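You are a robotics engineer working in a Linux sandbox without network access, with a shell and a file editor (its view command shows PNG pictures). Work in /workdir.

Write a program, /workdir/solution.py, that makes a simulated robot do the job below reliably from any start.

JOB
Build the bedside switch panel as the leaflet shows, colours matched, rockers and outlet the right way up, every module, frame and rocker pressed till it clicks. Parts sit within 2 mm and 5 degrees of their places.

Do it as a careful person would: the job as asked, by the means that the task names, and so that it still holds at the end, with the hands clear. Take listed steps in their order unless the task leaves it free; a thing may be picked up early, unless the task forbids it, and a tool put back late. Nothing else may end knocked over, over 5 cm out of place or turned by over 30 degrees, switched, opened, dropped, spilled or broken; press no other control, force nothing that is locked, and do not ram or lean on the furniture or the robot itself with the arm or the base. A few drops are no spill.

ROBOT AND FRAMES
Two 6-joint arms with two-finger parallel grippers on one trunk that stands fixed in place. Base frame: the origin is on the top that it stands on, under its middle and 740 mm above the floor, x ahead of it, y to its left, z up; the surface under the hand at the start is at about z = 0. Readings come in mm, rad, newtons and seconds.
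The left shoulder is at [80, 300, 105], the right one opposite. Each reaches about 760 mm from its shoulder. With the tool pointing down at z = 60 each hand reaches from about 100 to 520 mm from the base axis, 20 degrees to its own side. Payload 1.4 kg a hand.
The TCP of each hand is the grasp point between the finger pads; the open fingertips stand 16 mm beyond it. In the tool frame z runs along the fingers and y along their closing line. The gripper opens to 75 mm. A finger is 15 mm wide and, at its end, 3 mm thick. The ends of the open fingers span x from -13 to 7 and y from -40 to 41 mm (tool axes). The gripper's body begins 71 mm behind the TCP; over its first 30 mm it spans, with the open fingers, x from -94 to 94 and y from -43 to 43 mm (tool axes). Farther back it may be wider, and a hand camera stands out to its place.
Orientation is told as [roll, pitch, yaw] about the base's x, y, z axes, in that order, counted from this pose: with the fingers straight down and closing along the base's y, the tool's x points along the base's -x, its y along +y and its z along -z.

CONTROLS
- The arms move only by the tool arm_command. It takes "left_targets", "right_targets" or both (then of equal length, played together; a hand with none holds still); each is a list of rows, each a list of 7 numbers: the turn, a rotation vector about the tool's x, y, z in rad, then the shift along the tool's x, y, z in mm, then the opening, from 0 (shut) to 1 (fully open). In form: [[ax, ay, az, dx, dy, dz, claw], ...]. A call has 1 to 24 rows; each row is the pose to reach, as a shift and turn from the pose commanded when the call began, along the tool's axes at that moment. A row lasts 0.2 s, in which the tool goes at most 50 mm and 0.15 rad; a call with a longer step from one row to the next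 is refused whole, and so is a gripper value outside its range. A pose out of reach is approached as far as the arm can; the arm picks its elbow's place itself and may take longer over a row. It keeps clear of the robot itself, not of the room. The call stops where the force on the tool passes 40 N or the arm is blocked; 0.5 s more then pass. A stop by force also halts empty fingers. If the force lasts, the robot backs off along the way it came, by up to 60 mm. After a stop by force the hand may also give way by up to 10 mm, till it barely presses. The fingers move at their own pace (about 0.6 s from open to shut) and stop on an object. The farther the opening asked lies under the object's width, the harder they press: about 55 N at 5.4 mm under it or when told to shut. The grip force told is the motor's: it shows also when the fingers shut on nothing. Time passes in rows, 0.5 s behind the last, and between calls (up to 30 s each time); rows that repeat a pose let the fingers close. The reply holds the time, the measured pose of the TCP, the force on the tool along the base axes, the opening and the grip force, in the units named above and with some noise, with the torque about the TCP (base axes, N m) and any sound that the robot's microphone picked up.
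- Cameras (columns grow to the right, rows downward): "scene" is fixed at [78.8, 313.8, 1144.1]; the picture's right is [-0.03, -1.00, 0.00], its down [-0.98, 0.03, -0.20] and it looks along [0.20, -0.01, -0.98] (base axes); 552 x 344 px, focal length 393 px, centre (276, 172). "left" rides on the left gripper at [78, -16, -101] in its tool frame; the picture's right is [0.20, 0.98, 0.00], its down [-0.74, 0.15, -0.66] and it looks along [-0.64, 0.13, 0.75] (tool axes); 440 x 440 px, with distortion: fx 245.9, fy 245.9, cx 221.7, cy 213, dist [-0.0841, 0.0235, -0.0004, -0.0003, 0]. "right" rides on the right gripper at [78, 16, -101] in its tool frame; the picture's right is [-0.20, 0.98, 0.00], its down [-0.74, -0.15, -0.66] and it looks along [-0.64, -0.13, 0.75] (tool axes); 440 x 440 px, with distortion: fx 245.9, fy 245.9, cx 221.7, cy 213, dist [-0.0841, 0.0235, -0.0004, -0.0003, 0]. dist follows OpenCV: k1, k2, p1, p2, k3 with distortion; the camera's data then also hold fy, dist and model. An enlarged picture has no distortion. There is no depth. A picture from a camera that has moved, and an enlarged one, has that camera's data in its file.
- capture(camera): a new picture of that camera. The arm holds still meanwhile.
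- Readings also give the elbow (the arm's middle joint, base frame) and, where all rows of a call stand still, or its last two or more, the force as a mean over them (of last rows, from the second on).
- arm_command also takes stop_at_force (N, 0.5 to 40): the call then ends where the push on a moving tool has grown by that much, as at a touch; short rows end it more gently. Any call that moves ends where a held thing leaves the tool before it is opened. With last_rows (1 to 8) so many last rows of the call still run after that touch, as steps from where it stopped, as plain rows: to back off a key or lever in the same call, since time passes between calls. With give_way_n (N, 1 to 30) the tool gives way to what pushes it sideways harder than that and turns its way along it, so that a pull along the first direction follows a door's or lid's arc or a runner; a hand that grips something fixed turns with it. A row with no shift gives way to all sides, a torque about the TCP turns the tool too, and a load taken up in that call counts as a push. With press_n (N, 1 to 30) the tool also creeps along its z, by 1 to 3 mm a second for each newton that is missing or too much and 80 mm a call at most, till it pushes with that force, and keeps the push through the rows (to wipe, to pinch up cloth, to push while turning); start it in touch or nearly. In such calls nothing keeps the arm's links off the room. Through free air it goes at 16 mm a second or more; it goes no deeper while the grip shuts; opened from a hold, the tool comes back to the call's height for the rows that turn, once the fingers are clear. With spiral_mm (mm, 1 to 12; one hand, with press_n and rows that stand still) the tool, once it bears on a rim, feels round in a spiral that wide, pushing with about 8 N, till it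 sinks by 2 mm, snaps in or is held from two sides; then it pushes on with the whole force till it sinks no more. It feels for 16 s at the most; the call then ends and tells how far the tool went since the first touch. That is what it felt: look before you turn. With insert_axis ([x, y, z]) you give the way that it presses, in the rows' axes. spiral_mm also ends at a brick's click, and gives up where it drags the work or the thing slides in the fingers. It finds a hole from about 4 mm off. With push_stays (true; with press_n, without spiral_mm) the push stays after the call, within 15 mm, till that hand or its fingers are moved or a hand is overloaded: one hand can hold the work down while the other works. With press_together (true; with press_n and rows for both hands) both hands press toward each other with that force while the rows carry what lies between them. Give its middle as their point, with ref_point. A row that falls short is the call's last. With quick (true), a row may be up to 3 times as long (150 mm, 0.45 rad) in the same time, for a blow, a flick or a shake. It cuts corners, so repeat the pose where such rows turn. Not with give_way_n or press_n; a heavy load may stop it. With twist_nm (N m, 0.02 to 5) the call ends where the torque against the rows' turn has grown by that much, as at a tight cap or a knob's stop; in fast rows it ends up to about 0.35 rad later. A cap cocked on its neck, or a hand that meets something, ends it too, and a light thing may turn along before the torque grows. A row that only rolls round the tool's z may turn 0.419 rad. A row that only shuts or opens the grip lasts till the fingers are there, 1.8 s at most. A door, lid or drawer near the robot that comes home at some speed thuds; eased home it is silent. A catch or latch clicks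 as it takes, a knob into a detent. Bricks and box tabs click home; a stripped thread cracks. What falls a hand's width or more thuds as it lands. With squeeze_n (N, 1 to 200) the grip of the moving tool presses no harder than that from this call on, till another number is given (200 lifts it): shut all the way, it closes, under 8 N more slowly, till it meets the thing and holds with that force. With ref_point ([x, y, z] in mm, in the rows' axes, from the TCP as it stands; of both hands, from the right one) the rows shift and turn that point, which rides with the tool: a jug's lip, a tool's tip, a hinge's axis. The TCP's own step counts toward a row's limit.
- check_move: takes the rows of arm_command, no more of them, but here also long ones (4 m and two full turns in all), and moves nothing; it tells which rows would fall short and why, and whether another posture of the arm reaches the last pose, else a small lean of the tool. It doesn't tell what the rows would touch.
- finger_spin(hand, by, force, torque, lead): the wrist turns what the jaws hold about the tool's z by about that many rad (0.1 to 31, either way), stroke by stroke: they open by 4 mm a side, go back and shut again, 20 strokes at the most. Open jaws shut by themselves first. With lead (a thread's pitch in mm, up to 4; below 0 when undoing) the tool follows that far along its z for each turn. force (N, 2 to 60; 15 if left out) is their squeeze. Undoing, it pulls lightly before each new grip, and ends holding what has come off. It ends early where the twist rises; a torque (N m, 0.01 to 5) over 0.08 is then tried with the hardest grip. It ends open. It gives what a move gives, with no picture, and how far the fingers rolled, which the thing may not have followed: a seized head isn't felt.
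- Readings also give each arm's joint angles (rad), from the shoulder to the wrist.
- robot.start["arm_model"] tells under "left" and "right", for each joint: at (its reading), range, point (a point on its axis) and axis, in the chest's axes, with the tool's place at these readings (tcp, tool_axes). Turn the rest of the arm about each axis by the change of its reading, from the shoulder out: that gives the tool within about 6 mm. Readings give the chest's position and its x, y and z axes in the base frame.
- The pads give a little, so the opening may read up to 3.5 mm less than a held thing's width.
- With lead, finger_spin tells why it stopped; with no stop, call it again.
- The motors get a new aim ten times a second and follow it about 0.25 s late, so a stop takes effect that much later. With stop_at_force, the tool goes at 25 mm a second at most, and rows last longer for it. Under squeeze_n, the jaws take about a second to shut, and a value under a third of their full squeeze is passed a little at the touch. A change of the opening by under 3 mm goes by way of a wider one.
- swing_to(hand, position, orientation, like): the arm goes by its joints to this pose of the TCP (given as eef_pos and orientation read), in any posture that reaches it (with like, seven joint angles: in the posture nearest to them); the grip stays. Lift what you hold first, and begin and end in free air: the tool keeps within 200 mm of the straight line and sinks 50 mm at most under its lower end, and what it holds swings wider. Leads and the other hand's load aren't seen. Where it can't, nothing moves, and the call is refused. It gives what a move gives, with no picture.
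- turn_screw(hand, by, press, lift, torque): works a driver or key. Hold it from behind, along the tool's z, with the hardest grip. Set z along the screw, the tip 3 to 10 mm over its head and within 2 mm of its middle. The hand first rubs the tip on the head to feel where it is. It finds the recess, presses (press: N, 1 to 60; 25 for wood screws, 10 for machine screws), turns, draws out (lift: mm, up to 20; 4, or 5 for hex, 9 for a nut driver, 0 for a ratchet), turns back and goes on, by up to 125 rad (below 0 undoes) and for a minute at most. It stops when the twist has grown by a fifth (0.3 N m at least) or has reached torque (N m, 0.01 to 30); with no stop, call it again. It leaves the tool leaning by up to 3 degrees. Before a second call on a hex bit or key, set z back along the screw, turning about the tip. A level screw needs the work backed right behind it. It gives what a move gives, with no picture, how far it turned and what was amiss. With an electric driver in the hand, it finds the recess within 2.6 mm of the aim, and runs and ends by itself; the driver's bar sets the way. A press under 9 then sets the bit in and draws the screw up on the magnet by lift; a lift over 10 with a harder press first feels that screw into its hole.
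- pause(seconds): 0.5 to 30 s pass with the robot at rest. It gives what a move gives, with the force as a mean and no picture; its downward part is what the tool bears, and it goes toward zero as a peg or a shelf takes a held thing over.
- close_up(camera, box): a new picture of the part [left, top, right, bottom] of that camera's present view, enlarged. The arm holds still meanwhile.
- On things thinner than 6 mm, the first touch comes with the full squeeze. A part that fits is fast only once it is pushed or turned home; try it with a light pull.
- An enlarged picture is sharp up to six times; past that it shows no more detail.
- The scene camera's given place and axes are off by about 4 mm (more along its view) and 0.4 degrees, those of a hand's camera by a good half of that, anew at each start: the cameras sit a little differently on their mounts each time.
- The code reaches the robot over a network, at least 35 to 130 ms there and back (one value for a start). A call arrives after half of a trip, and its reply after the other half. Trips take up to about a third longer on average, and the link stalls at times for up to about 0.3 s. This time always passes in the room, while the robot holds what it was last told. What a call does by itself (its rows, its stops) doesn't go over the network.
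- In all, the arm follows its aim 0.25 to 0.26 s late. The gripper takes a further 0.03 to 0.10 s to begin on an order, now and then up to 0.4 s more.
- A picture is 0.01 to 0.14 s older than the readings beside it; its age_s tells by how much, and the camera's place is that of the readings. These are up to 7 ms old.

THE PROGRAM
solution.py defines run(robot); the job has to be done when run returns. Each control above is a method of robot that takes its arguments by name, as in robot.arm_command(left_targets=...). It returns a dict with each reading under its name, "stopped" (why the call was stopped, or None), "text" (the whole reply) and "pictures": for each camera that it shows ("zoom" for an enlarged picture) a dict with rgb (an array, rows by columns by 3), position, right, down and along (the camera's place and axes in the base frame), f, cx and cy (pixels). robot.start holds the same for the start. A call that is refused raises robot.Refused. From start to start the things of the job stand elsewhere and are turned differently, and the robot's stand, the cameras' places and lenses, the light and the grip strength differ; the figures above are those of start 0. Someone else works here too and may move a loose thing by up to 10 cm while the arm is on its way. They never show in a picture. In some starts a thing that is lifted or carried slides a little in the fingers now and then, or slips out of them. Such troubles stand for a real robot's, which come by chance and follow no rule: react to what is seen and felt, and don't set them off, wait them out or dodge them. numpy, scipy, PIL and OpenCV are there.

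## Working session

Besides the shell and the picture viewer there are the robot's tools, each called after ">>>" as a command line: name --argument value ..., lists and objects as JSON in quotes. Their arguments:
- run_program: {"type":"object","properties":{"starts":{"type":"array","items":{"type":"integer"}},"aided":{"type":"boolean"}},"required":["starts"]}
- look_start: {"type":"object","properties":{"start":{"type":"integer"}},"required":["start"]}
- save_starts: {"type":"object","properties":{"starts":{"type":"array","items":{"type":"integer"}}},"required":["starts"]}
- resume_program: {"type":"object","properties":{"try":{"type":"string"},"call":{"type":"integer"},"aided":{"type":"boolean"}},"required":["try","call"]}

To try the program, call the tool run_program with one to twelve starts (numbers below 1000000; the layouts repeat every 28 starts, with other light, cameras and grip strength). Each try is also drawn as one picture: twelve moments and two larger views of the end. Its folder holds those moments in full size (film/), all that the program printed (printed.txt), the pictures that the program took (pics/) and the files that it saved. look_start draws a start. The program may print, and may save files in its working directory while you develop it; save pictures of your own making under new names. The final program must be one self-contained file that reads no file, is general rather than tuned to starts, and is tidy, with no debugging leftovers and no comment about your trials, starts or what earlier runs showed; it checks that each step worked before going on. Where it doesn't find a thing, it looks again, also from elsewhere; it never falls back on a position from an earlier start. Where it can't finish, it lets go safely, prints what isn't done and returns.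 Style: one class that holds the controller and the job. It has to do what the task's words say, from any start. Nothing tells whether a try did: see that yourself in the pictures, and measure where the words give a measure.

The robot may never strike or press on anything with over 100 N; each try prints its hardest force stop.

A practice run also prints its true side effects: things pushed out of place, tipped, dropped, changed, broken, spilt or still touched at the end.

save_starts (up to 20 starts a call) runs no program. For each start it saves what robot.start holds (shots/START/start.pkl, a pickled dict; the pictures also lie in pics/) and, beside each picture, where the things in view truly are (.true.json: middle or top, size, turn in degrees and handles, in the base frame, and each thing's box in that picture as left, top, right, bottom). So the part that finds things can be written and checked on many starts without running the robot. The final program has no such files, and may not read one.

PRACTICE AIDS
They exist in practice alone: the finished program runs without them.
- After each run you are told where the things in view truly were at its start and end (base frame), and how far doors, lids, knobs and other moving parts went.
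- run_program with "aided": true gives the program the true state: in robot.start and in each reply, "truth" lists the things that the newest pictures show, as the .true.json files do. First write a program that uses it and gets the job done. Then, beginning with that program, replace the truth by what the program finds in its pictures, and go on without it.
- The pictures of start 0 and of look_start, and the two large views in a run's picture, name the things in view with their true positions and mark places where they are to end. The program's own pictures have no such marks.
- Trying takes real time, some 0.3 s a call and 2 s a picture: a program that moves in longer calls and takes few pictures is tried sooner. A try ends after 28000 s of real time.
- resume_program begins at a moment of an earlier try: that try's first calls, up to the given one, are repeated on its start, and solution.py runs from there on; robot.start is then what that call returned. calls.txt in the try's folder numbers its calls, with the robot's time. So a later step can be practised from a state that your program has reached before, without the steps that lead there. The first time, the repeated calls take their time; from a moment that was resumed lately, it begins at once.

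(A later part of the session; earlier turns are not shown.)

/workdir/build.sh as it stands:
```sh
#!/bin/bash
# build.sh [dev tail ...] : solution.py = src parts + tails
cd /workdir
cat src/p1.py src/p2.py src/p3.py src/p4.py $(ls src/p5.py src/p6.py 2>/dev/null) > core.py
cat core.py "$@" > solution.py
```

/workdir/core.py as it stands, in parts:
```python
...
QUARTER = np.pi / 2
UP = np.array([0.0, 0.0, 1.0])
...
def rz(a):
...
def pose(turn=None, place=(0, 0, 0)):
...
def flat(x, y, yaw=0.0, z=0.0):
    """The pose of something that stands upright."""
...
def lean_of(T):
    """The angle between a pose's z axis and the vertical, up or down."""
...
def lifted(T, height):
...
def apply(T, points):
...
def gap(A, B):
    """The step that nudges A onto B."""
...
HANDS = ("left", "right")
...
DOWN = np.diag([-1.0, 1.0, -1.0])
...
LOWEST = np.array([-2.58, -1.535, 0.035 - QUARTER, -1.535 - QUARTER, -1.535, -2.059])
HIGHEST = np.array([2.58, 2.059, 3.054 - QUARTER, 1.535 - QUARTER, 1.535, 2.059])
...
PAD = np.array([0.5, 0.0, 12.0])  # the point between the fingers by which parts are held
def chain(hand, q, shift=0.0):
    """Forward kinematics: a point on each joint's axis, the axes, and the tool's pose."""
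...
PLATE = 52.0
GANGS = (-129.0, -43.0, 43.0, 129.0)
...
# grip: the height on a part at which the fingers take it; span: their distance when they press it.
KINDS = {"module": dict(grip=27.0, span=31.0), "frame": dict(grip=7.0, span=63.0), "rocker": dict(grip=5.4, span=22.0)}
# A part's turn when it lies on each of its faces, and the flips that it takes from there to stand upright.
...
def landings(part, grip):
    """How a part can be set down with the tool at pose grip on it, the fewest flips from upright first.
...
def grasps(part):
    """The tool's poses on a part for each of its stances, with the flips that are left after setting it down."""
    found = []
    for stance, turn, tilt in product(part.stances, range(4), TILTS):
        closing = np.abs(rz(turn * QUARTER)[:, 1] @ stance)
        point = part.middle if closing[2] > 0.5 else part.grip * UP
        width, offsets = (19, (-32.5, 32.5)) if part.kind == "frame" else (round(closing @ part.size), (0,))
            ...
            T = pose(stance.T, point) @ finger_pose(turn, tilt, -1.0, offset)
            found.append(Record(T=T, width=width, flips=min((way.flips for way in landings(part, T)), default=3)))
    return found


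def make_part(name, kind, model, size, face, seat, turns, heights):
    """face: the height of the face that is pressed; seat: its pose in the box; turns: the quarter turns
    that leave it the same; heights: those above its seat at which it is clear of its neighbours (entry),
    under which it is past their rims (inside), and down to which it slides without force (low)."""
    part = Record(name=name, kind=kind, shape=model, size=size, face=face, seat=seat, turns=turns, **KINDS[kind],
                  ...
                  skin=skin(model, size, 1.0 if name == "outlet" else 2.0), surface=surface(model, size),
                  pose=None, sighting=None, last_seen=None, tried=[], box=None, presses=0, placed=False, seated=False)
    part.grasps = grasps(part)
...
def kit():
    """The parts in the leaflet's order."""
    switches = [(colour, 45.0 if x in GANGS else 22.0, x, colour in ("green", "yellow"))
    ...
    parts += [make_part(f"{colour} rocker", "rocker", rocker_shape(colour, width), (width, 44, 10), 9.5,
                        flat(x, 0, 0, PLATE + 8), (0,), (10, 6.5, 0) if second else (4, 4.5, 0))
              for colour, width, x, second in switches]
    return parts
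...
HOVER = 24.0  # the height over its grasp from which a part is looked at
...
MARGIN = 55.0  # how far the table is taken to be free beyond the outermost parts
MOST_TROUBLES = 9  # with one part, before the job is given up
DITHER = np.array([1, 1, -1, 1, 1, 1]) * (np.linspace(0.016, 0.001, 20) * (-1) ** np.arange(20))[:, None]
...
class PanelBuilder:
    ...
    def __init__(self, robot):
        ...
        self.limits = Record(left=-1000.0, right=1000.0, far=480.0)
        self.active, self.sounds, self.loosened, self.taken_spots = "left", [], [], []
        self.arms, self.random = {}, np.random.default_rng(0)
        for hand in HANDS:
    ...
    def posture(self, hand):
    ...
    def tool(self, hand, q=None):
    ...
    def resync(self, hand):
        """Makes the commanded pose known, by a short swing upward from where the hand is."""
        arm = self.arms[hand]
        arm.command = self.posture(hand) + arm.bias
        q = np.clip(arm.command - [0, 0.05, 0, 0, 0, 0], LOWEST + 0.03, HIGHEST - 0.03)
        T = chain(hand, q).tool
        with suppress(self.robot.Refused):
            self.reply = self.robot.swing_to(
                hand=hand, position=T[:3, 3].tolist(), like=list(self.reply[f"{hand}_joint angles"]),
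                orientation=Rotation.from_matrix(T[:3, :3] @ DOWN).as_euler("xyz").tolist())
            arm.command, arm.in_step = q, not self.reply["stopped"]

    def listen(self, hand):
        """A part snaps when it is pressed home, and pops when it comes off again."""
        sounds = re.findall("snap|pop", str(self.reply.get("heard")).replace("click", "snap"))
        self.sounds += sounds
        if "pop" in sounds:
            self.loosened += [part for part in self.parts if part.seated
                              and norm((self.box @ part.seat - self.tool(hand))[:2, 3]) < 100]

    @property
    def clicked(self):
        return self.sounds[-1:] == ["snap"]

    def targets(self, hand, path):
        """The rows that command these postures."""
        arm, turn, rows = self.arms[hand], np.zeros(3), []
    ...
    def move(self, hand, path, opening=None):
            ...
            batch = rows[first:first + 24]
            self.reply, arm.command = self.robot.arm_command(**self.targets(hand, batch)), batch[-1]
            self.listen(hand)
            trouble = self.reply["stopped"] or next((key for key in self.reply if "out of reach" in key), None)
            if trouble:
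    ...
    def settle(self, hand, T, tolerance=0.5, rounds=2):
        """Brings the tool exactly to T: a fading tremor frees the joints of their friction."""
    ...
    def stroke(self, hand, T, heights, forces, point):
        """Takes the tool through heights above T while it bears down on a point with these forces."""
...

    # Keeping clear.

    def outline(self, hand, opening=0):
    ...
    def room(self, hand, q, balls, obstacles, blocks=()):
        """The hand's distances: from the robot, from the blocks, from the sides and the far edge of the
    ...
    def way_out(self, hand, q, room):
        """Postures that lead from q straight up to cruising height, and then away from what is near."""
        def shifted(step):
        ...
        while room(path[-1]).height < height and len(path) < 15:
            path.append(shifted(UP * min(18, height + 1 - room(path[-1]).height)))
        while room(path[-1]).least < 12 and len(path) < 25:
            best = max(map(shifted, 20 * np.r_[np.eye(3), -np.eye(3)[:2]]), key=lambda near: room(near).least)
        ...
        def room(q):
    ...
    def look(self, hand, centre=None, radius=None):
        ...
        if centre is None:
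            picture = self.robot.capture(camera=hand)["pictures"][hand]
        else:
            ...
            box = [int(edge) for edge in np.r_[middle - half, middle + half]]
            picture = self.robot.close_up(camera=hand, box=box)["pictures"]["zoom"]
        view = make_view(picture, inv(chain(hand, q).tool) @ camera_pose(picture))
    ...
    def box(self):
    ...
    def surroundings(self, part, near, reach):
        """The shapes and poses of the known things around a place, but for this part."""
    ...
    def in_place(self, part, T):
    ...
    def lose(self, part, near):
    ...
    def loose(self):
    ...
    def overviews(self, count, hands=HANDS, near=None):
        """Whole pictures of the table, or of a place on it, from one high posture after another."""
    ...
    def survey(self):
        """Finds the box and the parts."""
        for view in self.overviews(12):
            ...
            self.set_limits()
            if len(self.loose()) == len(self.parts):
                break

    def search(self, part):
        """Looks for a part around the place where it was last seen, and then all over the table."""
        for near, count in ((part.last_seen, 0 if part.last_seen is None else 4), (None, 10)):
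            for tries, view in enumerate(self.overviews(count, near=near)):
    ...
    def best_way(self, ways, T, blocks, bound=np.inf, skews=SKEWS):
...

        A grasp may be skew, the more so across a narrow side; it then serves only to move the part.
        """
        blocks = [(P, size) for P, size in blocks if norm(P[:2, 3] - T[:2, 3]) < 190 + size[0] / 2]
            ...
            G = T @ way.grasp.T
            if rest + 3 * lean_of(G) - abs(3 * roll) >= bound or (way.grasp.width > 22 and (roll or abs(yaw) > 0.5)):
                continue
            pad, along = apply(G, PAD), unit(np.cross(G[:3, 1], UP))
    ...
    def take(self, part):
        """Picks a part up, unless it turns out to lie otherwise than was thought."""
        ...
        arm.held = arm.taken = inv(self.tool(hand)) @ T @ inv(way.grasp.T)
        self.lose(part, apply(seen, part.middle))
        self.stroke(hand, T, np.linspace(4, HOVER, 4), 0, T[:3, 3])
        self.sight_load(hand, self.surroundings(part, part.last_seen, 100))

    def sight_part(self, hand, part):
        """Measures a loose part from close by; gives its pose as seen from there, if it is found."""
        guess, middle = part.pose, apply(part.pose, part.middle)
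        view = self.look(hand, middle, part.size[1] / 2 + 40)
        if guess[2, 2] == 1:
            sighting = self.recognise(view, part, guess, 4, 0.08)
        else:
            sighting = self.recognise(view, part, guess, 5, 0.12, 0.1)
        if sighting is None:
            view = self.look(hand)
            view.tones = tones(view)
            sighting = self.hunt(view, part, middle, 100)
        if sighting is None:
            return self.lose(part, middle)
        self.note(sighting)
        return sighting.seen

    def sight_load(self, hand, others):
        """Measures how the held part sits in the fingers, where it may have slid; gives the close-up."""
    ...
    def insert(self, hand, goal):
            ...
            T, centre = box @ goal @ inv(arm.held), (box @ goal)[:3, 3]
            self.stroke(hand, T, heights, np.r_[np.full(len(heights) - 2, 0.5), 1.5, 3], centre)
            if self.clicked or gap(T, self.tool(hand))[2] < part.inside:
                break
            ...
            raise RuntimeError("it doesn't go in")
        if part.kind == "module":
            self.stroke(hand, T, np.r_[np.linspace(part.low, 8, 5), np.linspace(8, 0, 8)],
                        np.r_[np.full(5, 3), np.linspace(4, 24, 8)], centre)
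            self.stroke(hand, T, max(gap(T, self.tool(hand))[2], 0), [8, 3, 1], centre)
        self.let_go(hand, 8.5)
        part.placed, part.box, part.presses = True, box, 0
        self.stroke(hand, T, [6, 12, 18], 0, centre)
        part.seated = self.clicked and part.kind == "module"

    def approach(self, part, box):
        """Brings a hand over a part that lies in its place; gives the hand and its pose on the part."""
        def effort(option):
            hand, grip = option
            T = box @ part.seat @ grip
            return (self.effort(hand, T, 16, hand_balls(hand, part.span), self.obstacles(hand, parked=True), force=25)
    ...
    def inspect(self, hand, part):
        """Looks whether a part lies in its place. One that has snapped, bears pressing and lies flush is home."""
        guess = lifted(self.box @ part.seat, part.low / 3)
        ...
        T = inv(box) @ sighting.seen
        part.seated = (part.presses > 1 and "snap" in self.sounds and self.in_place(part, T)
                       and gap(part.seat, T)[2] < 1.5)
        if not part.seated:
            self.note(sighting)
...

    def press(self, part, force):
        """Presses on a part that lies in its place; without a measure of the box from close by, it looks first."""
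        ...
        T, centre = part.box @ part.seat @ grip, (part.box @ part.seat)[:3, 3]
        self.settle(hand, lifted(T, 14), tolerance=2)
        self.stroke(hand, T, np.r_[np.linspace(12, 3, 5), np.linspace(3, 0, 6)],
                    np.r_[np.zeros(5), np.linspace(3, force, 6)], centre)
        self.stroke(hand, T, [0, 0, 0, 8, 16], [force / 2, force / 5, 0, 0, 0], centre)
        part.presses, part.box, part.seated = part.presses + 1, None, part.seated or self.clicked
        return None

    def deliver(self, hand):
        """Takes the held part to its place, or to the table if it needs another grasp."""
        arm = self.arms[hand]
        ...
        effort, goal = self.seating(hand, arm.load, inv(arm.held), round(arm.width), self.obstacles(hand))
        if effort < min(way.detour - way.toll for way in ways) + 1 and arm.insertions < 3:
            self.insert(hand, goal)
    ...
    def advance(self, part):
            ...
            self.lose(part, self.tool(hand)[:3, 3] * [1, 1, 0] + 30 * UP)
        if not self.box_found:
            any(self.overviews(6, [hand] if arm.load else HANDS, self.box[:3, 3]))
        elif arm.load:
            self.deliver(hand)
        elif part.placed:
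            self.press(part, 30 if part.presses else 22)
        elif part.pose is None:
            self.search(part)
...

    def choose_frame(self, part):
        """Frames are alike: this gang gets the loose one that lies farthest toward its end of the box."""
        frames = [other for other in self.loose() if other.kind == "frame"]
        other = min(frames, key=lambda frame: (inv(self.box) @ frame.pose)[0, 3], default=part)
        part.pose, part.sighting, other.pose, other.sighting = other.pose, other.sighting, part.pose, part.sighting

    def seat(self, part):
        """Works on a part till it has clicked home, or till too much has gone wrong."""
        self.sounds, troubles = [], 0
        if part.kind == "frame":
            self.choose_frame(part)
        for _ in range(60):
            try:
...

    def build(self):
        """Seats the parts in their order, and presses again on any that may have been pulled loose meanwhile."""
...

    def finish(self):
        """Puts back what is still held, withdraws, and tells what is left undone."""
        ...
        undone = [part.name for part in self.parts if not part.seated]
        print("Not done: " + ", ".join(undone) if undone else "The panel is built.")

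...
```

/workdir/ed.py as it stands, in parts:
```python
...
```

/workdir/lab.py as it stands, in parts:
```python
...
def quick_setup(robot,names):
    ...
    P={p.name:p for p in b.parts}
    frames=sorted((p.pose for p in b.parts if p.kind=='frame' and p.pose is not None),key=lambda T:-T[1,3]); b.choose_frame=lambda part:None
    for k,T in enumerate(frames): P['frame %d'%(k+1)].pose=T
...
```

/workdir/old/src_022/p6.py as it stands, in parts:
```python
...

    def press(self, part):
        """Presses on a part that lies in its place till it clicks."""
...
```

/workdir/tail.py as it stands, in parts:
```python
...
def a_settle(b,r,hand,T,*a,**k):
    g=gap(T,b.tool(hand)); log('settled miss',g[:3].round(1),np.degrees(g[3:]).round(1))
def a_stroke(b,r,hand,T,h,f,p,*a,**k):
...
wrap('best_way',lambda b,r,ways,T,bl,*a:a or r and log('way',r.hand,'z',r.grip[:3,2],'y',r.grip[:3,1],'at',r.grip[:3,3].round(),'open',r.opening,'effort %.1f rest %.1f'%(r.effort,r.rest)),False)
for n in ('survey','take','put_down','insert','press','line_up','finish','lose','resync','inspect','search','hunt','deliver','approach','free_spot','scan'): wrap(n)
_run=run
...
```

```bash
cd /workdir && rm -rf old/src_027 && cp -r src old/src_027 && cat > a.py <<'EOF'
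from ed import sub
# ---- shapes
sub('''"rocker": dict(grip=5.4, span=22.0)}''','''"rocker": dict(grip=5.4, span=8.0)}''')
sub('''        closing = np.abs(rz(turn * QUARTER)[:, 1] @ stance)
''','''        across, closing = np.abs(rz(turn * QUARTER)[:, :2].T @ stance)
''')
sub('''            found.append(Record(T=T, width=width, flips=min((way.flips for way in landings(part, T)), default=3)))
''','''            found.append(Record(T=T, width=width, skew=min(across @ part.size / width - 0.2, 1 if width < 23 else 0.5),
                                flips=min((way.flips for way in landings(part, T)), default=3)))
''')
sub('''    """The tool's poses on a part for each of its stances, with the flips that are left after setting it down."""''',
'''    """The tool's poses on a part for each of its stances, with how skew the fingers may close before the part
    squirts out, and the flips that are left after setting it down."""''')
sub('''def make_part(name, kind, model, size, face, seat, turns, heights):
    """face: the height of the face that is pressed; seat: its pose in the box; turns: the quarter turns
    that leave it the same; heights: those above its seat at which it is clear of its neighbours (entry),
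    under which it is past their rims (inside), and down to which it slides without force (low)."""''',
'''def make_part(name, kind, model, size, face, seat, turns, heights, push=3.0):
    """face: the height of the face that is pressed; seat: its pose in the box; turns: the quarter turns
    that leave it the same; heights: those above its seat at which it is clear of its neighbours (entry),
    under which it is past their rims (inside), and down to which it is lowered (low), ending with a push."""''')
sub('''                  pose=None, sighting=None, last_seen=None, tried=[], box=None, presses=0, placed=False, seated=False)''',
'''                  push=push, pose=None, sighting=None, last_seen=None, tried=[], box=None, presses=0, removals=0,
                  placed=False, seated=False)''')
sub('''    """The parts in the leaflet's order."""''','''    """The parts in the leaflet's order. The wide rocker is let go short of its catch: snapped in from a firm
    grip, it levers its module loose."""''')
sub('''                        flat(x, 0, 0, PLATE + 8), (0,), (10, 6.5, 0) if second else (4, 4.5, 0))
''','''                        flat(x, 0, 0, PLATE + 8), (0,), (10, 6.5, 0) if second else (4, 5, 3 if x in GANGS else 0),
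                        0.5 if x in GANGS else 3.0)
''')
sub('''            if rest + 3 * lean_of(G) - abs(3 * roll) >= bound or (way.grasp.width > 22 and (roll or abs(yaw) > 0.5)):
                continue''','''            unsafe = abs(yaw) > way.grasp.skew or (roll and way.grasp.width > 22)
            if unsafe or rest + 3 * lean_of(G) - abs(3 * roll) >= bound:
                continue''')
sub('''        A grasp may be skew, the more so across a narrow side; it then serves only to move the part.
''','''        A grasp may be skew; it then serves only to move the part.
''')
# ---- controller
sub('''MOST_TROUBLES = 9''','''FORCES = (1.5, 2.5, 3.5, 4.5, 5.5, 7, 9, 12, 16, 21, 26)  # the steps of pressing
MOST_TROUBLES = 9''')
sub('''        self.active, self.sounds, self.loosened, self.taken_spots = "left", [], [], []
''','''        self.active, self.taken_spots = "left", []
        self.sounds, self.latched, self.loosened, self.unsure = [], 0, [], []
''')
sub('''        """Makes the commanded pose known, by a short swing upward from where the hand is."""
        arm = self.arms[hand]
        arm.command = self.posture(hand) + arm.bias
        q = np.clip(arm.command - [0, 0.05, 0, 0, 0, 0], LOWEST + 0.03, HIGHEST - 0.03)
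        T = chain(hand, q).tool
        with suppress(self.robot.Refused):
            self.reply = self.robot.swing_to(
                hand=hand, position=T[:3, 3].tolist(), like=list(self.reply[f"{hand}_joint angles"]),
                orientation=Rotation.from_matrix(T[:3, :3] @ DOWN).as_euler("xyz").tolist())
            arm.command, arm.in_step = q, not self.reply["stopped"]

    def listen(self, hand):
        """A part snaps when it is pressed home, and pops when it comes off again."""
        sounds = re.findall("snap|pop", str(self.reply.get("heard")).replace("click", "snap"))
        self.sounds += sounds
        if "pop" in sounds:
            self.loosened += [part for part in self.parts if part.seated
                              and norm((self.box @ part.seat - self.tool(hand))[:2, 3]) < 100]
''','''        """Makes the commanded pose known, by a short swing upward or outward from where the hand is."""
        arm = self.arms[hand]
        arm.command = self.posture(hand) + arm.bias
        for lift in ((0, 0.05, 0, 0, 0, 0), (0, 0, 0.08, 0, 0, 0)):
            q = np.clip(arm.command - lift, LOWEST + 0.03, HIGHEST - 0.03)
            T = chain(hand, q).tool
            with suppress(self.robot.Refused):
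                self.reply = self.listen(self.robot.swing_to(
                    hand=hand, position=T[:3, 3].tolist(), like=list(self.reply[f"{hand}_joint angles"]),
                    orientation=Rotation.from_matrix(T[:3, :3] @ DOWN).as_euler("xyz").tolist()))
                arm.command, arm.in_step = q, not self.reply["stopped"]
                break

    def listen(self, reply):
        """Notes the sounds in a reply: a part snaps when it is pressed home, and pops when it comes loose."""
        sounds = re.findall("snap|pop", str(reply.get("heard")).replace("click", "snap"))
        self.sounds += sounds
        self.latched += sounds.count("snap") - sounds.count("pop")
        if "pop" in sounds:
            self.loosened += [part.name for part in self.parts
                              if norm((self.box @ part.seat - self.tool(self.active))[:2, 3]) < 110]
        return reply
''')
sub('''    def targets(self, hand, path):''','''    @property
    def unlatched(self):
        """How many more parts lie home than have snapped in and stayed so."""
        return sum(part.seated for part in self.parts) - self.latched

    def targets(self, hand, path):''')
sub('''            self.reply, arm.command = self.robot.arm_command(**self.targets(hand, batch)), batch[-1]
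            self.listen(hand)
''','''            self.reply, arm.command = self.listen(self.robot.arm_command(**self.targets(hand, batch))), batch[-1]
''')
sub('''            picture = self.robot.capture(camera=hand)["pictures"][hand]''','''            picture = self.listen(self.robot.capture(camera=hand))["pictures"][hand]''')
sub('''            picture = self.robot.close_up(camera=hand, box=box)["pictures"]["zoom"]''','''            picture = self.listen(self.robot.close_up(camera=hand, box=box))["pictures"]["zoom"]''')
sub('''    # Keeping clear.
''','''    def bear_down(self, hand, T, point):
        """Presses at T, harder step by step, and eases off at the first sound: more can spring a catch again."""
        count = len(self.sounds)
        for force in FORCES:
            self.stroke(hand, T, [0.5], force, point)
            if len(self.sounds) > count:
                break
        self.stroke(hand, T, max(gap(T, self.tool(hand))[2], 0), [force / 2, force / 5, 0.5], point)

    # Keeping clear.
''')
sub('''        """Postures that lead from q straight up to cruising height, and then away from what is near."""''',
'''        """Postures that lead from q up to cruising height, aslant only where the robot is in the way, and then
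        away from what is near."""''')
sub('''            path.append(shifted(UP * min(18, height + 1 - room(path[-1]).height)))
''','''            rise = UP * min(18, height + 1 - room(path[-1]).height)
            tight = len(path) > 1 and room(shifted(rise)).robot < 1
            steps = rise + 12 * np.r_[np.eye(2, 3), -np.eye(2, 3)] if tight else [rise]
            path.append(max(map(shifted, steps), key=lambda near: room(near).robot))
''')
sub('''            tight = len(path) > 1 and room(shifted(rise)).robot < 1
''','''            tight = room(path[-1]).height > 15 and room(shifted(rise)).robot < 1
''')
# ---- job
sub('''        self.lose(part, apply(seen, part.middle))
        self.stroke(hand, T, np.linspace(4, HOVER, 4), 0, T[:3, 3])
        self.sight_load(hand, self.surroundings(part, part.last_seen, 100))
''','''        self.lose(part, apply(seen, part.middle))
        if part.kind == "rocker" and self.in_place(part, inv(self.box) @ seen):
            self.twist_off(hand, T)
        else:
            self.stroke(hand, T, np.linspace(4, HOVER, 4), 0, T[:3, 3])
        self.sight_load(hand, self.surroundings(part, part.last_seen, 100))

    def twist_off(self, hand, T):
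        """Draws the held rocker off its module. A loose module comes along, till a twist jams it in its hole."""
        part, pad, count = self.arms[hand].load, apply(T, PAD), len(self.sounds)
        twisted = pose(place=pad) @ flat(0, 0, -np.copysign(0.14, self.posture(hand)[5])) @ pose(place=-pad) @ T
        self.stroke(hand, T, [4, 8, 10, 10], 0, pad)
        for pull in range(0, 19, 3):
            if self.unlatched >= 0 or gap(T, self.tool(hand))[2] > 18:
                break
            self.stroke(hand, twisted, [10, 10], -pull, pad)
        if self.unlatched < 0:
            self.stroke(hand, T, [10, 7, 4, 1], 2, pad)
            self.release(hand, T)
            raise RuntimeError("it doesn't come off its module")
        self.stroke(hand, T, [HOVER], 0, pad)
''')
sub('''        part, pad, count = self.arms[hand].load, apply(T, PAD), len(self.sounds)
''','''        pad = apply(T, PAD)
''')
sub('''            self.stroke(hand, T, heights, np.r_[np.full(len(heights) - 2, 0.5), 1.5, 3], centre)
''','''            self.stroke(hand, T, heights, np.r_[np.full(len(heights) - 2, 0.5), part.push / 2, part.push], centre)
''')
sub('''        if part.kind == "module":
            self.stroke(hand, T, np.r_[np.linspace(part.low, 8, 5), np.linspace(8, 0, 8)],
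                        np.r_[np.full(5, 3), np.linspace(4, 24, 8)], centre)
            self.stroke(hand, T, max(gap(T, self.tool(hand))[2], 0), [8, 3, 1], centre)
        self.let_go(hand, 8.5)
        part.placed, part.box, part.presses = True, box, 0
        self.stroke(hand, T, [6, 12, 18], 0, centre)
        part.seated = self.clicked and part.kind == "module"
''','''        if part.kind == "module":
            self.stroke(hand, T, np.linspace(part.low, 2, 9), np.linspace(3, 1.5, 9), centre)
            if not self.clicked:
                self.bear_down(hand, T, centre)
        self.release(hand, T, box)

    def release(self, hand, T, box=None):
        """Leaves the held part in its place, and lifts the hand off it."""
        part = self.arms[hand].load
        self.let_go(hand, 8.5)
        part.placed, part.box, part.presses = True, box, 0
        self.stroke(hand, T, [6, 12, 18], 0, T[:3, 3])
        part.seated = self.clicked
''')
sub('''        """Looks whether a part lies in its place. One that has snapped, bears pressing and lies flush is home."""''',
'''        """Looks whether a part lies in its place. One that lies flush and has twice borne pressing is home."""''')
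sub('''        part.seated = (part.presses > 1 and "snap" in self.sounds and self.in_place(part, T)
                       and gap(part.seat, T)[2] < 1.5)
''','''        part.seated = part.presses > 1 and self.in_place(part, T) and gap(part.seat, T)[2] < 2.5
''')
sub('''    def press(self, part, force):''','''    def press(self, part):''')
sub('''        self.stroke(hand, T, np.r_[np.linspace(12, 3, 5), np.linspace(3, 0, 6)],
                    np.r_[np.zeros(5), np.linspace(3, force, 6)], centre)
        self.stroke(hand, T, [0, 0, 0, 8, 16], [force / 2, force / 5, 0, 0, 0], centre)
''','''        self.stroke(hand, T, np.linspace(12, 2, 8), 0, centre)
        if not self.clicked:
            self.bear_down(hand, T, centre)
        self.stroke(hand, T, [3, 8, 16], 0, centre)
''')
sub('''        self.settle(hand, lifted(T, 14), tolerance=2)
''','''        self.sounds = []
        self.settle(hand, lifted(T, 14), tolerance=2)
''')
sub('''    def deliver(self, hand):
        """Takes the held part to its place, or to the table if it needs another grasp."""''','''    def deliver(self, hand, part):
        """Takes the held part to its place, or to the table if it needs another grasp or isn't yet due."""''')
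sub('''        if effort < min(way.detour - way.toll for way in ways) + 1 and arm.insertions < 3:''',
'''        if arm.load is part and arm.insertions < 3 and effort < min(way.detour - way.toll for way in ways) + 1:''')
sub('''        if not self.box_found:
            any(self.overviews(6, [hand] if arm.load else HANDS, self.box[:3, 3]))
        elif arm.load:
            self.deliver(hand)
        elif part.placed:
            self.press(part, 30 if part.presses else 22)
''','''        if arm.load is part and self.clicked:
            self.release(hand, self.tool(hand))
        elif not self.box_found:
            any(self.overviews(6, [hand] if arm.load else HANDS, self.box[:3, 3]))
        elif arm.load:
            self.deliver(hand, part)
        elif part.placed:
            self.press(part)
''')
sub('''    def choose_frame(self, part):
        """Frames are alike: this gang gets the loose one that lies farthest toward its end of the box."""
        frames = [other for other in self.loose() if other.kind == "frame"]
        other = min(frames, key=lambda frame: (inv(self.box) @ frame.pose)[0, 3], default=part)
        part.pose, part.sighting, other.pose, other.sighting = other.pose, other.sighting, part.pose, part.sighting

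''','')
sub('''        if part.kind == "frame":
            self.choose_frame(part)
''','')
sub('''            if len(self.loose()) == len(self.parts):
                break
''','''            if len(self.loose()) == len(self.parts):
                break
        frames = [part for part in self.loose() if part.kind == "frame"]
        for frame, (_, T, sighting) in zip(frames, sorted((-one.pose[1, 3], one.pose, one.sighting) for one in frames)):
            frame.pose, frame.sighting = T, sighting
''')
sub('''        """Finds the box and the parts."""''','''        """Finds the box and the parts. The frames go to the gangs in the order in which they lie."""''')
old=open('src/p6.py').read()
a=old.index('    def build(self):'); b=old.index('    def finish(self):')
sub(old[a:b],'''    def mend(self, part):
        """If something has come loose while a part was seated, presses on those around it till one snaps.

        What is left is the module under a rocker, whose catch takes only once the rocker is off again.
        """
        covered = [self.parts_under(other).name for other in self.parts if other.seated and other.kind == "rocker"]
        for other in sorted(self.parts, key=lambda other: norm(other.seat - part.seat))[1:]:
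            if self.unlatched > 0 and other.seated and other.name in self.loosened and other.name not in covered:
                with suppress(RuntimeError, self.robot.Refused):
                    other.box = self.box
                    self.press(other)
        if self.unlatched > 0 and part.kind == "rocker" and part.removals < 2:
            self.remove(part)
        elif self.unlatched:
            self.unsure += [part.name] * (self.unlatched > 0)
            self.latched += self.unlatched
        self.loosened = []

    def module_under(self, rocker):
        return next(part for part in self.parts if part.seat[0, 3] == rocker.seat[0, 3])

    def remove(self, rocker):
        """Takes a rocker off, so that its module and then the rocker are due again."""
        module = self.module_under(rocker)
        rocker.seated, rocker.placed, rocker.presses, rocker.pose = False, False, 2, self.box @ rocker.seat
        module.seated, module.placed, module.presses, module.box = False, True, 0, None
        rocker.removals += 1
        for _ in range(4):
            with suppress(RuntimeError, self.robot.Refused):
                if rocker.pose is not None:
                    self.take(rocker)

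    def build(self):
        """Seats the parts in their order."""
        for _ in range(3):
            with suppress(RuntimeError, self.robot.Refused):
                self.survey()
                break
        while part := next((part for part in self.parts if not part.seated), None):
            self.seat(part)
            if not part.seated:
                break
            self.mend(part)

''')
sub('self.parts_under(other)','self.module_under(other)')
sub('''        print("Not done: " + ", ".join(undone) if undone else "The panel is built.")''',
'''        undone += [f"a catch at or beside the {name}" for name in self.unsure]
        print("Not done: " + ", ".join(undone) if undone else "The panel is built.")''')
EOF
python3 a.py && ./build.sh && python3 -c "import core" && awk 'length>120' core.py; python3 --version
```

```text
Python 3.13.15
```

```bash
cd /workdir && cat > a.py <<'EOF'
from ed import sub
sub('''        for pull in range(0, 19, 3):
            if self.unlatched >= 0 or gap(T, self.tool(hand))[2] > 18:
                break
            self.stroke(hand, twisted, [10, 10], -pull, pad)
''','''        for pull in range(0, 19, 3):
            self.stroke(hand, twisted, [10, 10], -pull, pad)
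            if gap(T, self.tool(hand))[2] > 16:
                break
''')
sub('''        for frame, (_, T, sighting) in zip(frames, sorted((-one.pose[1, 3], one.pose, one.sighting) for one in frames)):
            frame.pose, frame.sighting = T, sighting
''','''        row = sorted(frames, key=lambda frame: self.box[1, 0] * frame.pose[1, 3])
        for frame, found in zip(frames, [(frame.pose, frame.sighting) for frame in row]):
            frame.pose, frame.sighting = found
''')
sub('''        self.sounds = []
        self.settle(hand, lifted(T, 14), tolerance=2)
''','''        self.settle(hand, lifted(T, 14), tolerance=2)
''')
sub('''                    other.box = self.box
                    self.press(other)''','''                    other.box, self.sounds = self.box, []
                    self.press(other)''')
sub('''            self.remove(part)
        elif self.unlatched:
            self.unsure += [part.name] * (self.unlatched > 0)
            self.latched += self.unlatched
        self.loosened = []
''','''            self.remove(part)
        if self.unlatched > 0:
            self.unsure.append(part.name)
        self.latched, self.loosened = self.latched + self.unlatched, []
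''')
sub('''                    self.take(rocker)
''','''                    self.take(rocker)
        if self.arms[self.active].load is not rocker:
            self.lose(rocker, None)
            module.seated = rocker.seated = True
''')
EOF
python3 a.py
python3 - <<'EOF'
s=open('/workdir/tail.py').read()
s=s.replace("log('settled miss',g[:3].round(1),np.degrees(g[3:]).round(1))","log('settled miss',g[:3].round(1),np.degrees(g[3:]).round(1),'bias',(1000*b.arms[hand].bias).round().astype(int))")
s=s.replace("'free_spot','scan')","'free_spot','scan','remove','twist_off','release','bear_down')")
open('/workdir/tail.py','w').write(s)
s=open('/workdir/lab.py').read()
s=s.replace("; b.choose_frame=lambda part:None","")
open('/workdir/lab.py','w').write(s)
EOF
cat > x7.py <<'EOF'
def run(robot):
    b,P=quick_setup(robot,['grey module','frame 3']); part,module=P['grey rocker'],P['grey module']
    def word(): return ''.join(x[0].upper() for x in b.sounds)
    def finish_up():
        for _ in range(5):
            todo=next((p for p in (module,part) if not p.seated),None)
            if todo is None: break
            b.seat(todo); print('     again',todo.name,word(),todo.seated,'unlatched',b.unlatched); b.mend(todo)
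    print('setup',b.latched,b.unlatched,'call',Dev.calls)
    try:
      for trial in range(7):
        part.tried=part.tried[-1:]; part.removals=0
        if trial==6: part.low,part.push=0,4
        b.seat(part); h=b.active; out=['trial',trial,word(),'presses',part.presses]
        if trial in (2,4) and not b.unlatched:
            hand,grip=b.approach(part,b.box); T,c=b.box@part.seat@grip,(b.box@part.seat)[:3,3]; b.sounds=[]
            b.stroke(h,T,np.linspace(12,2,8),0,c); b.bear_down(h,T,c); b.stroke(h,T,[3,8,16],0,c); out+=['hard:',word()]
        print(*out,'unlatched',b.unlatched,'call',Dev.calls)
        if b.unlatched>0:
            b.sounds=[]; b.mend(part); print('     mended',word(),'unlatched',b.unlatched,b.unsure,zs(b,h,'grey module','grey rocker')); finish_up()
        if trial==6: break
        b.latched-=1; b.sounds=[]; b.remove(part); w=word()
        if b.arms[b.active].load is not part: print('not removed',w); break
        if w=='P': module.seated=True; b.latched+=1
        else: print('     removal',w); b.latched+=b.unlatched; b.seat(module); print('     module',word())
    except Exception: print(traceback.format_exc()[-500:])
    print('end',b.latched,b.unlatched,b.unsure)
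EOF
./build.sh tail.py lab.py x7.py; python3 -c "import solution"
```

```text
(no output)
```

>>> run_program --starts '[68,72,75,78]' --aided true

```text
start 68: the program ran to its end; ended at 1035 s after 484 calls; force stops 0; side effects: none; picture: runs/035_start68/film.png
truly, at the start (base frame, mm): switch box middle [297.0, 110.0, 26.0], turned -90.0 degrees; red switch module middle [189.0, 397.0, 18.0], turned 87.0 degrees; do-not-disturb rocker middle [368.0, -244.0, 5.0], turned -72.0 degrees; green switch module middle [455.0, 450.0, 18.0], turned -105.0 degrees; make-up-room rocker middle [121.0, -71.0, 5.0], turned -129.0 degrees; blue switch module middle [478.0, 361.0, 18.0], turned 95.0 degrees; bed lamp rocker middle [243.0, -169.0, 5.0], turned 22.0 degrees; yellow switch module middle [100.0, 474.0, 18.0], turned -8.0 degrees; desk lamp rocker middle [312.0, -167.0, 5.0], turned 115.0 degrees; grey switch module middle [328.0, 383.0, 18.0], turned -95.0 degrees; master rocker middle [465.0, -173.0, 5.0], turned -74.0 degrees; outlet module middle [335.0, 451.0, 18.0], turned -90.0 degrees; cover frame middle [451.0, 281.0, 6.0], turned -75.0 degrees; cover frame middle [460.0, 163.0, 6.0], turned -96.0 degrees; cover frame middle [437.0, 53.0, 6.0], turned -90.0 degrees; cover frame middle [450.0, -63.0, 6.0], turned 61.0 degrees
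truly, at the end (base frame, mm): switch box middle [297.0, 110.0, 26.0], turned -90.0 degrees; red switch module middle [189.0, 397.0, 18.0], turned 87.0 degrees; do-not-disturb rocker middle [368.0, -244.0, 5.0], turned -72.0 degrees; green switch module middle [455.0, 450.0, 18.0], turned -105.0 degrees; make-up-room rocker middle [121.0, -71.0, 5.0], turned -129.0 degrees; blue switch module middle [478.0, 361.0, 18.0], turned 95.0 degrees; bed lamp rocker middle [243.0, -169.0, 5.0], turned 22.0 degrees; yellow switch module middle [100.0, 474.0, 18.0], turned -8.0 degrees; desk lamp rocker middle [312.0, -167.0, 5.0], turned 115.0 degrees; grey switch module middle [297.0, 67.0, 46.0], turned -90.0 degrees; master rocker middle [297.0, 67.0, 65.0], turned -90.0 degrees; outlet module middle [335.0, 451.0, 18.0], turned -90.0 degrees; cover frame middle [451.0, 281.0, 6.0], turned -75.0 degrees; cover frame middle [460.0, 163.0, 6.0], turned -96.0 degrees; cover frame middle [297.0, 67.0, 58.0], turned -90.0 degrees; cover frame middle [450.0, -63.0, 6.0], turned 61.0 degrees
setup 2 0 call 66
trial 0 S presses 1 unlatched 0 call 101
     removal PP
     module S
trial 1 S presses 1 unlatched 0 call 175
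     removal PP
     module S
trial 2 S presses 1 hard:  unlatched 0 call 248
     removal PP
     module S
trial 3 S presses 1 unlatched 0 call 305
     removal PP
     module S
trial 4 S presses 1 hard:  unlatched 0 call 387
trial 5 S presses 1 unlatched 0 call 421
     removal PP
     module S
trial 6 S presses 1 unlatched 0 call 484
end 3 0 []

start 72: the program ran to its end; ended at 751 s after 380 calls; force stops 0; side effects: none; picture: runs/035_start72/film.png
truly, at the start (base frame, mm): switch box middle [284.0, 303.0, 26.0], turned -87.0 degrees; red switch module middle [174.0, 541.0, 18.0], turned 35.0 degrees; do-not-disturb rocker middle [310.0, -56.0, 5.0], turned 13.0 degrees; green switch module middle [506.0, 638.0, 18.0], turned -31.0 degrees; make-up-room rocker middle [260.0, 65.0, 5.0], turned 91.0 degrees; blue switch module middle [432.0, 585.0, 18.0], turned -85.0 degrees; bed lamp rocker middle [161.0, -13.0, 5.0], turned -162.0 degrees; yellow switch module middle [281.0, 643.0, 18.0], turned -2.0 degrees; desk lamp rocker middle [358.0, 76.0, 5.0], turned -105.0 degrees; grey switch module middle [331.0, 571.0, 18.0], turned 119.0 degrees; master rocker middle [446.0, 22.0, 5.0], turned -71.0 degrees; outlet module middle [363.0, 665.0, 18.0], turned 7.0 degrees; cover frame middle [445.0, 488.0, 6.0], turned -92.0 degrees; cover frame middle [457.0, 356.0, 6.0], turned -96.0 degrees; cover frame middle [459.0, 237.0, 6.0], turned -80.0 degrees; cover frame middle [472.0, 127.0, 6.0], turned -178.0 degrees
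truly, at the end (base frame, mm): switch box middle [284.0, 303.0, 26.0], turned -87.0 degrees; red switch module middle [174.0, 541.0, 18.0], turned 35.0 degrees; do-not-disturb rocker middle [310.0, -56.0, 5.0], turned 13.0 degrees; green switch module middle [506.0, 638.0, 18.0], turned -31.0 degrees; make-up-room rocker middle [260.0, 65.0, 5.0], turned 91.0 degrees; blue switch module middle [432.0, 585.0, 18.0], turned -85.0 degrees; bed lamp rocker middle [161.0, -13.0, 5.0], turned -162.0 degrees; yellow switch module middle [281.0, 643.0, 18.0], turned -2.0 degrees; desk lamp rocker middle [358.0, 76.0, 5.0], turned -105.0 degrees; grey switch module middle [287.0, 260.0, 46.0], turned -87.0 degrees; master rocker middle [287.0, 260.0, 66.0], turned -87.0 degrees; outlet module middle [363.0, 665.0, 18.0], turned 7.0 degrees; cover frame middle [445.0, 488.0, 6.0], turned -92.0 degrees; cover frame middle [457.0, 356.0, 6.0], turned -96.0 degrees; cover frame middle [287.0, 260.0, 58.0], turned -87.0 degrees; cover frame middle [472.0, 127.0, 6.0], turned -178.0 degrees
setup 2 0 call 78
trial 0 S presses 1 unlatched 0 call 105
     removal PP
     module S
trial 1 S presses 1 unlatched 0 call 164
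trial 2 S presses 1 hard:  unlatched 0 call 208
     removal PP
     module S
trial 3 S presses 1 unlatched 0 call 268
trial 4  presses 2 unlatched 1 call 332
     mended  unlatched 0 ['grey rocker'] [46.0, 66.0]
not removed 
end 2 1 ['grey rocker']

start 75: the program ran to its end; ended at 2377 s after 1087 calls; force stops 0; side effects: none; picture: runs/035_start75/film.png
truly, at the start (base frame, mm): switch box middle [297.0, 16.0, 26.0], turned -88.0 degrees; red switch module middle [203.0, 272.0, 18.0], turned -112.0 degrees; do-not-disturb rocker middle [355.0, -324.0, 5.0], turned -40.0 degrees; green switch module middle [398.0, 286.0, 18.0], turned 25.0 degrees; make-up-room rocker middle [153.0, -167.0, 5.0], turned -147.0 degrees; blue switch module middle [504.0, 292.0, 18.0], turned 131.0 degrees; bed lamp rocker middle [263.0, -275.0, 5.0], turned -97.0 degrees; yellow switch module middle [263.0, 355.0, 18.0], turned 56.0 degrees; desk lamp rocker middle [386.0, -255.0, 5.0], turned -26.0 degrees; grey switch module middle [317.0, 283.0, 18.0], turned -55.0 degrees; master rocker middle [495.0, -297.0, 5.0], turned -59.0 degrees; outlet module middle [355.0, 384.0, 18.0], turned -122.0 degrees; cover frame middle [446.0, 181.0, 6.0], turned 22.0 degrees; cover frame middle [424.0, 67.0, 6.0], turned -90.0 degrees; cover frame middle [454.0, -43.0, 6.0], turned -74.0 degrees; cover frame middle [455.0, -153.0, 6.0], turned -91.0 degrees
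truly, at the end (base frame, mm): switch box middle [297.0, 16.0, 26.0], turned -88.0 degrees; do-not-disturb rocker middle [355.0, -324.0, 5.0], turned -40.0 degrees; green switch module middle [398.0, 286.0, 18.0], turned 25.0 degrees; make-up-room rocker middle [153.0, -167.0, 5.0], turned -147.0 degrees; blue switch module middle [504.0, 292.0, 18.0], turned 131.0 degrees; bed lamp rocker middle [263.0, -275.0, 5.0], turned -97.0 degrees; yellow switch module middle [263.0, 355.0, 18.0], turned 56.0 degrees; desk lamp rocker middle [386.0, -255.0, 5.0], turned -26.0 degrees; grey switch module middle [298.0, -27.0, 46.0], turned -88.0 degrees; master rocker middle [298.0, -27.0, 65.0], turned -88.0 degrees; outlet module middle [355.0, 384.0, 18.0], turned -122.0 degrees; cover frame middle [446.0, 181.0, 6.0], turned 22.0 degrees; cover frame middle [424.0, 67.0, 6.0], turned -90.0 degrees; cover frame middle [298.0, -27.0, 58.0], turned 2.0 degrees; cover frame middle [455.0, -153.0, 6.0], turned -91.0 degrees; leaflet middle [633.0, -19.0, 133.0], turned -90.0 degrees
grey module: the left hand does not reach there
setup 2 0 call 91
trial 0 S presses 1 unlatched 0 call 117
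trial 1 S presses 1 unlatched 0 call 144
     removal PP
grey module: there is no grasp for it
grey module: there is no grasp for it
grey module: it is nowhere to be seen
grey module: the fingers met something
grey module: the fingers met something
grey module: there is no grasp for it
grey module: the fingers met something
grey module: there is no grasp for it
     module S
trial 2 S presses 1 hard:  unlatched 0 call 408
trial 3 S presses 1 unlatched 0 call 440
     removal PP
grey module: there is no grasp for it
     module S
trial 4 S presses 1 hard:  unlatched 0 call 539
     removal PP
     module S
trial 5 S presses 1 unlatched 0 call 600
trial 6  presses 2 unlatched 1 call 659
     mended P unlatched 0 [] [47.0, 89.0]
grey module: there is no grasp for it
grey module: it is nowhere to be seen
grey module: it is nowhere to be seen
grey module: it is nowhere to be seen
     again grey module S True unlatched 0
     again grey rocker S True unlatched 0
end 3 0 []

start 78: the program ran to its end; ended at 2834 s after 1349 calls; force stops 0; side effects: none; picture: runs/035_start78/film.png
truly, at the start (base frame, mm): switch box middle [290.0, 10.0, 26.0], turned -90.0 degrees; red switch module middle [139.0, 186.0, 18.0], turned -176.0 degrees; do-not-disturb rocker middle [305.0, -316.0, 5.0], turned 145.0 degrees; green switch module middle [574.0, 297.0, 18.0], turned 115.0 degrees; make-up-room rocker middle [271.0, -229.0, 5.0], turned 165.0 degrees; blue switch module middle [353.0, 253.0, 18.0], turned -94.0 degrees; bed lamp rocker middle [234.0, -338.0, 5.0], turned 145.0 degrees; yellow switch module middle [145.0, 326.0, 18.0], turned -55.0 degrees; desk lamp rocker middle [383.0, -221.0, 5.0], turned 4.0 degrees; grey switch module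 middle [397.0, 164.0, 18.0], turned -94.0 degrees; master rocker middle [446.0, -281.0, 5.0], turned 143.0 degrees; outlet module middle [468.0, 386.0, 18.0], turned 152.0 degrees; cover frame middle [481.0, 198.0, 6.0], turned -93.0 degrees; cover frame middle [458.0, 64.0, 6.0], turned 113.0 degrees; cover frame middle [423.0, -59.0, 6.0], turned -93.0 degrees; cover frame middle [457.0, -168.0, 6.0], turned -96.0 degrees
truly, at the end (base frame, mm): switch box middle [290.0, 10.0, 26.0], turned -90.0 degrees; red switch module middle [139.0, 186.0, 18.0], turned -176.0 degrees; do-not-disturb rocker middle [305.0, -316.0, 5.0], turned 145.0 degrees; green switch module middle [574.0, 297.0, 18.0], turned 115.0 degrees; make-up-room rocker middle [271.0, -229.0, 5.0], turned 165.0 degrees; blue switch module middle [353.0, 253.0, 18.0], turned -94.0 degrees; bed lamp rocker middle [234.0, -338.0, 5.0], turned 145.0 degrees; yellow switch module middle [145.0, 326.0, 18.0], turned -55.0 degrees; desk lamp rocker middle [383.0, -221.0, 5.0], turned 4.0 degrees; grey switch module middle [290.0, -33.0, 46.0], turned -90.0 degrees; master rocker middle [290.0, -33.0, 65.0], turned -90.0 degrees; outlet module middle [468.0, 386.0, 18.0], turned 152.0 degrees; cover frame middle [481.0, 198.0, 6.0], turned -93.0 degrees; cover frame middle [458.0, 64.0, 6.0], turned 113.0 degrees; cover frame middle [290.0, -33.0, 58.0], turned -91.0 degrees; cover frame middle [457.0, -168.0, 6.0], turned -96.0 degrees
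setup 2 0 call 76
trial 0 S presses 1 unlatched 0 call 103
     removal PPP
     module S
trial 1 S presses 1 unlatched 0 call 170
     removal PP
     module S
trial 2 S presses 0 hard: S unlatched -1 call 229
     removal PP
grey module: there is no grasp for it
grey module: there is no grasp for it
grey module: it is nowhere to be seen
grey module: it is nowhere to be seen
grey module: it is nowhere to be seen
grey module: there is no grasp for it
grey module: it is nowhere to be seen
grey module: it is nowhere to be seen
grey module: it is nowhere to be seen
     module S
trial 3 S presses 1 unlatched 0 call 1006
     removal PP
     module S
trial 4 S presses 1 hard:  unlatched 0 call 1079
trial 5  presses 2 unlatched 1 call 1140
     mended P unlatched 0 [] [47.0, 88.0]
     again grey module S True unlatched 0
     again grey rocker S True unlatched 0
     removal PP
     module S
trial 6 PS presses 0 unlatched 1 call 1272
     mended P unlatched 0 [] [47.0, 91.0]
     again grey module S True unlatched 0
     again grey rocker S True unlatched 0
end 3 0 []
```

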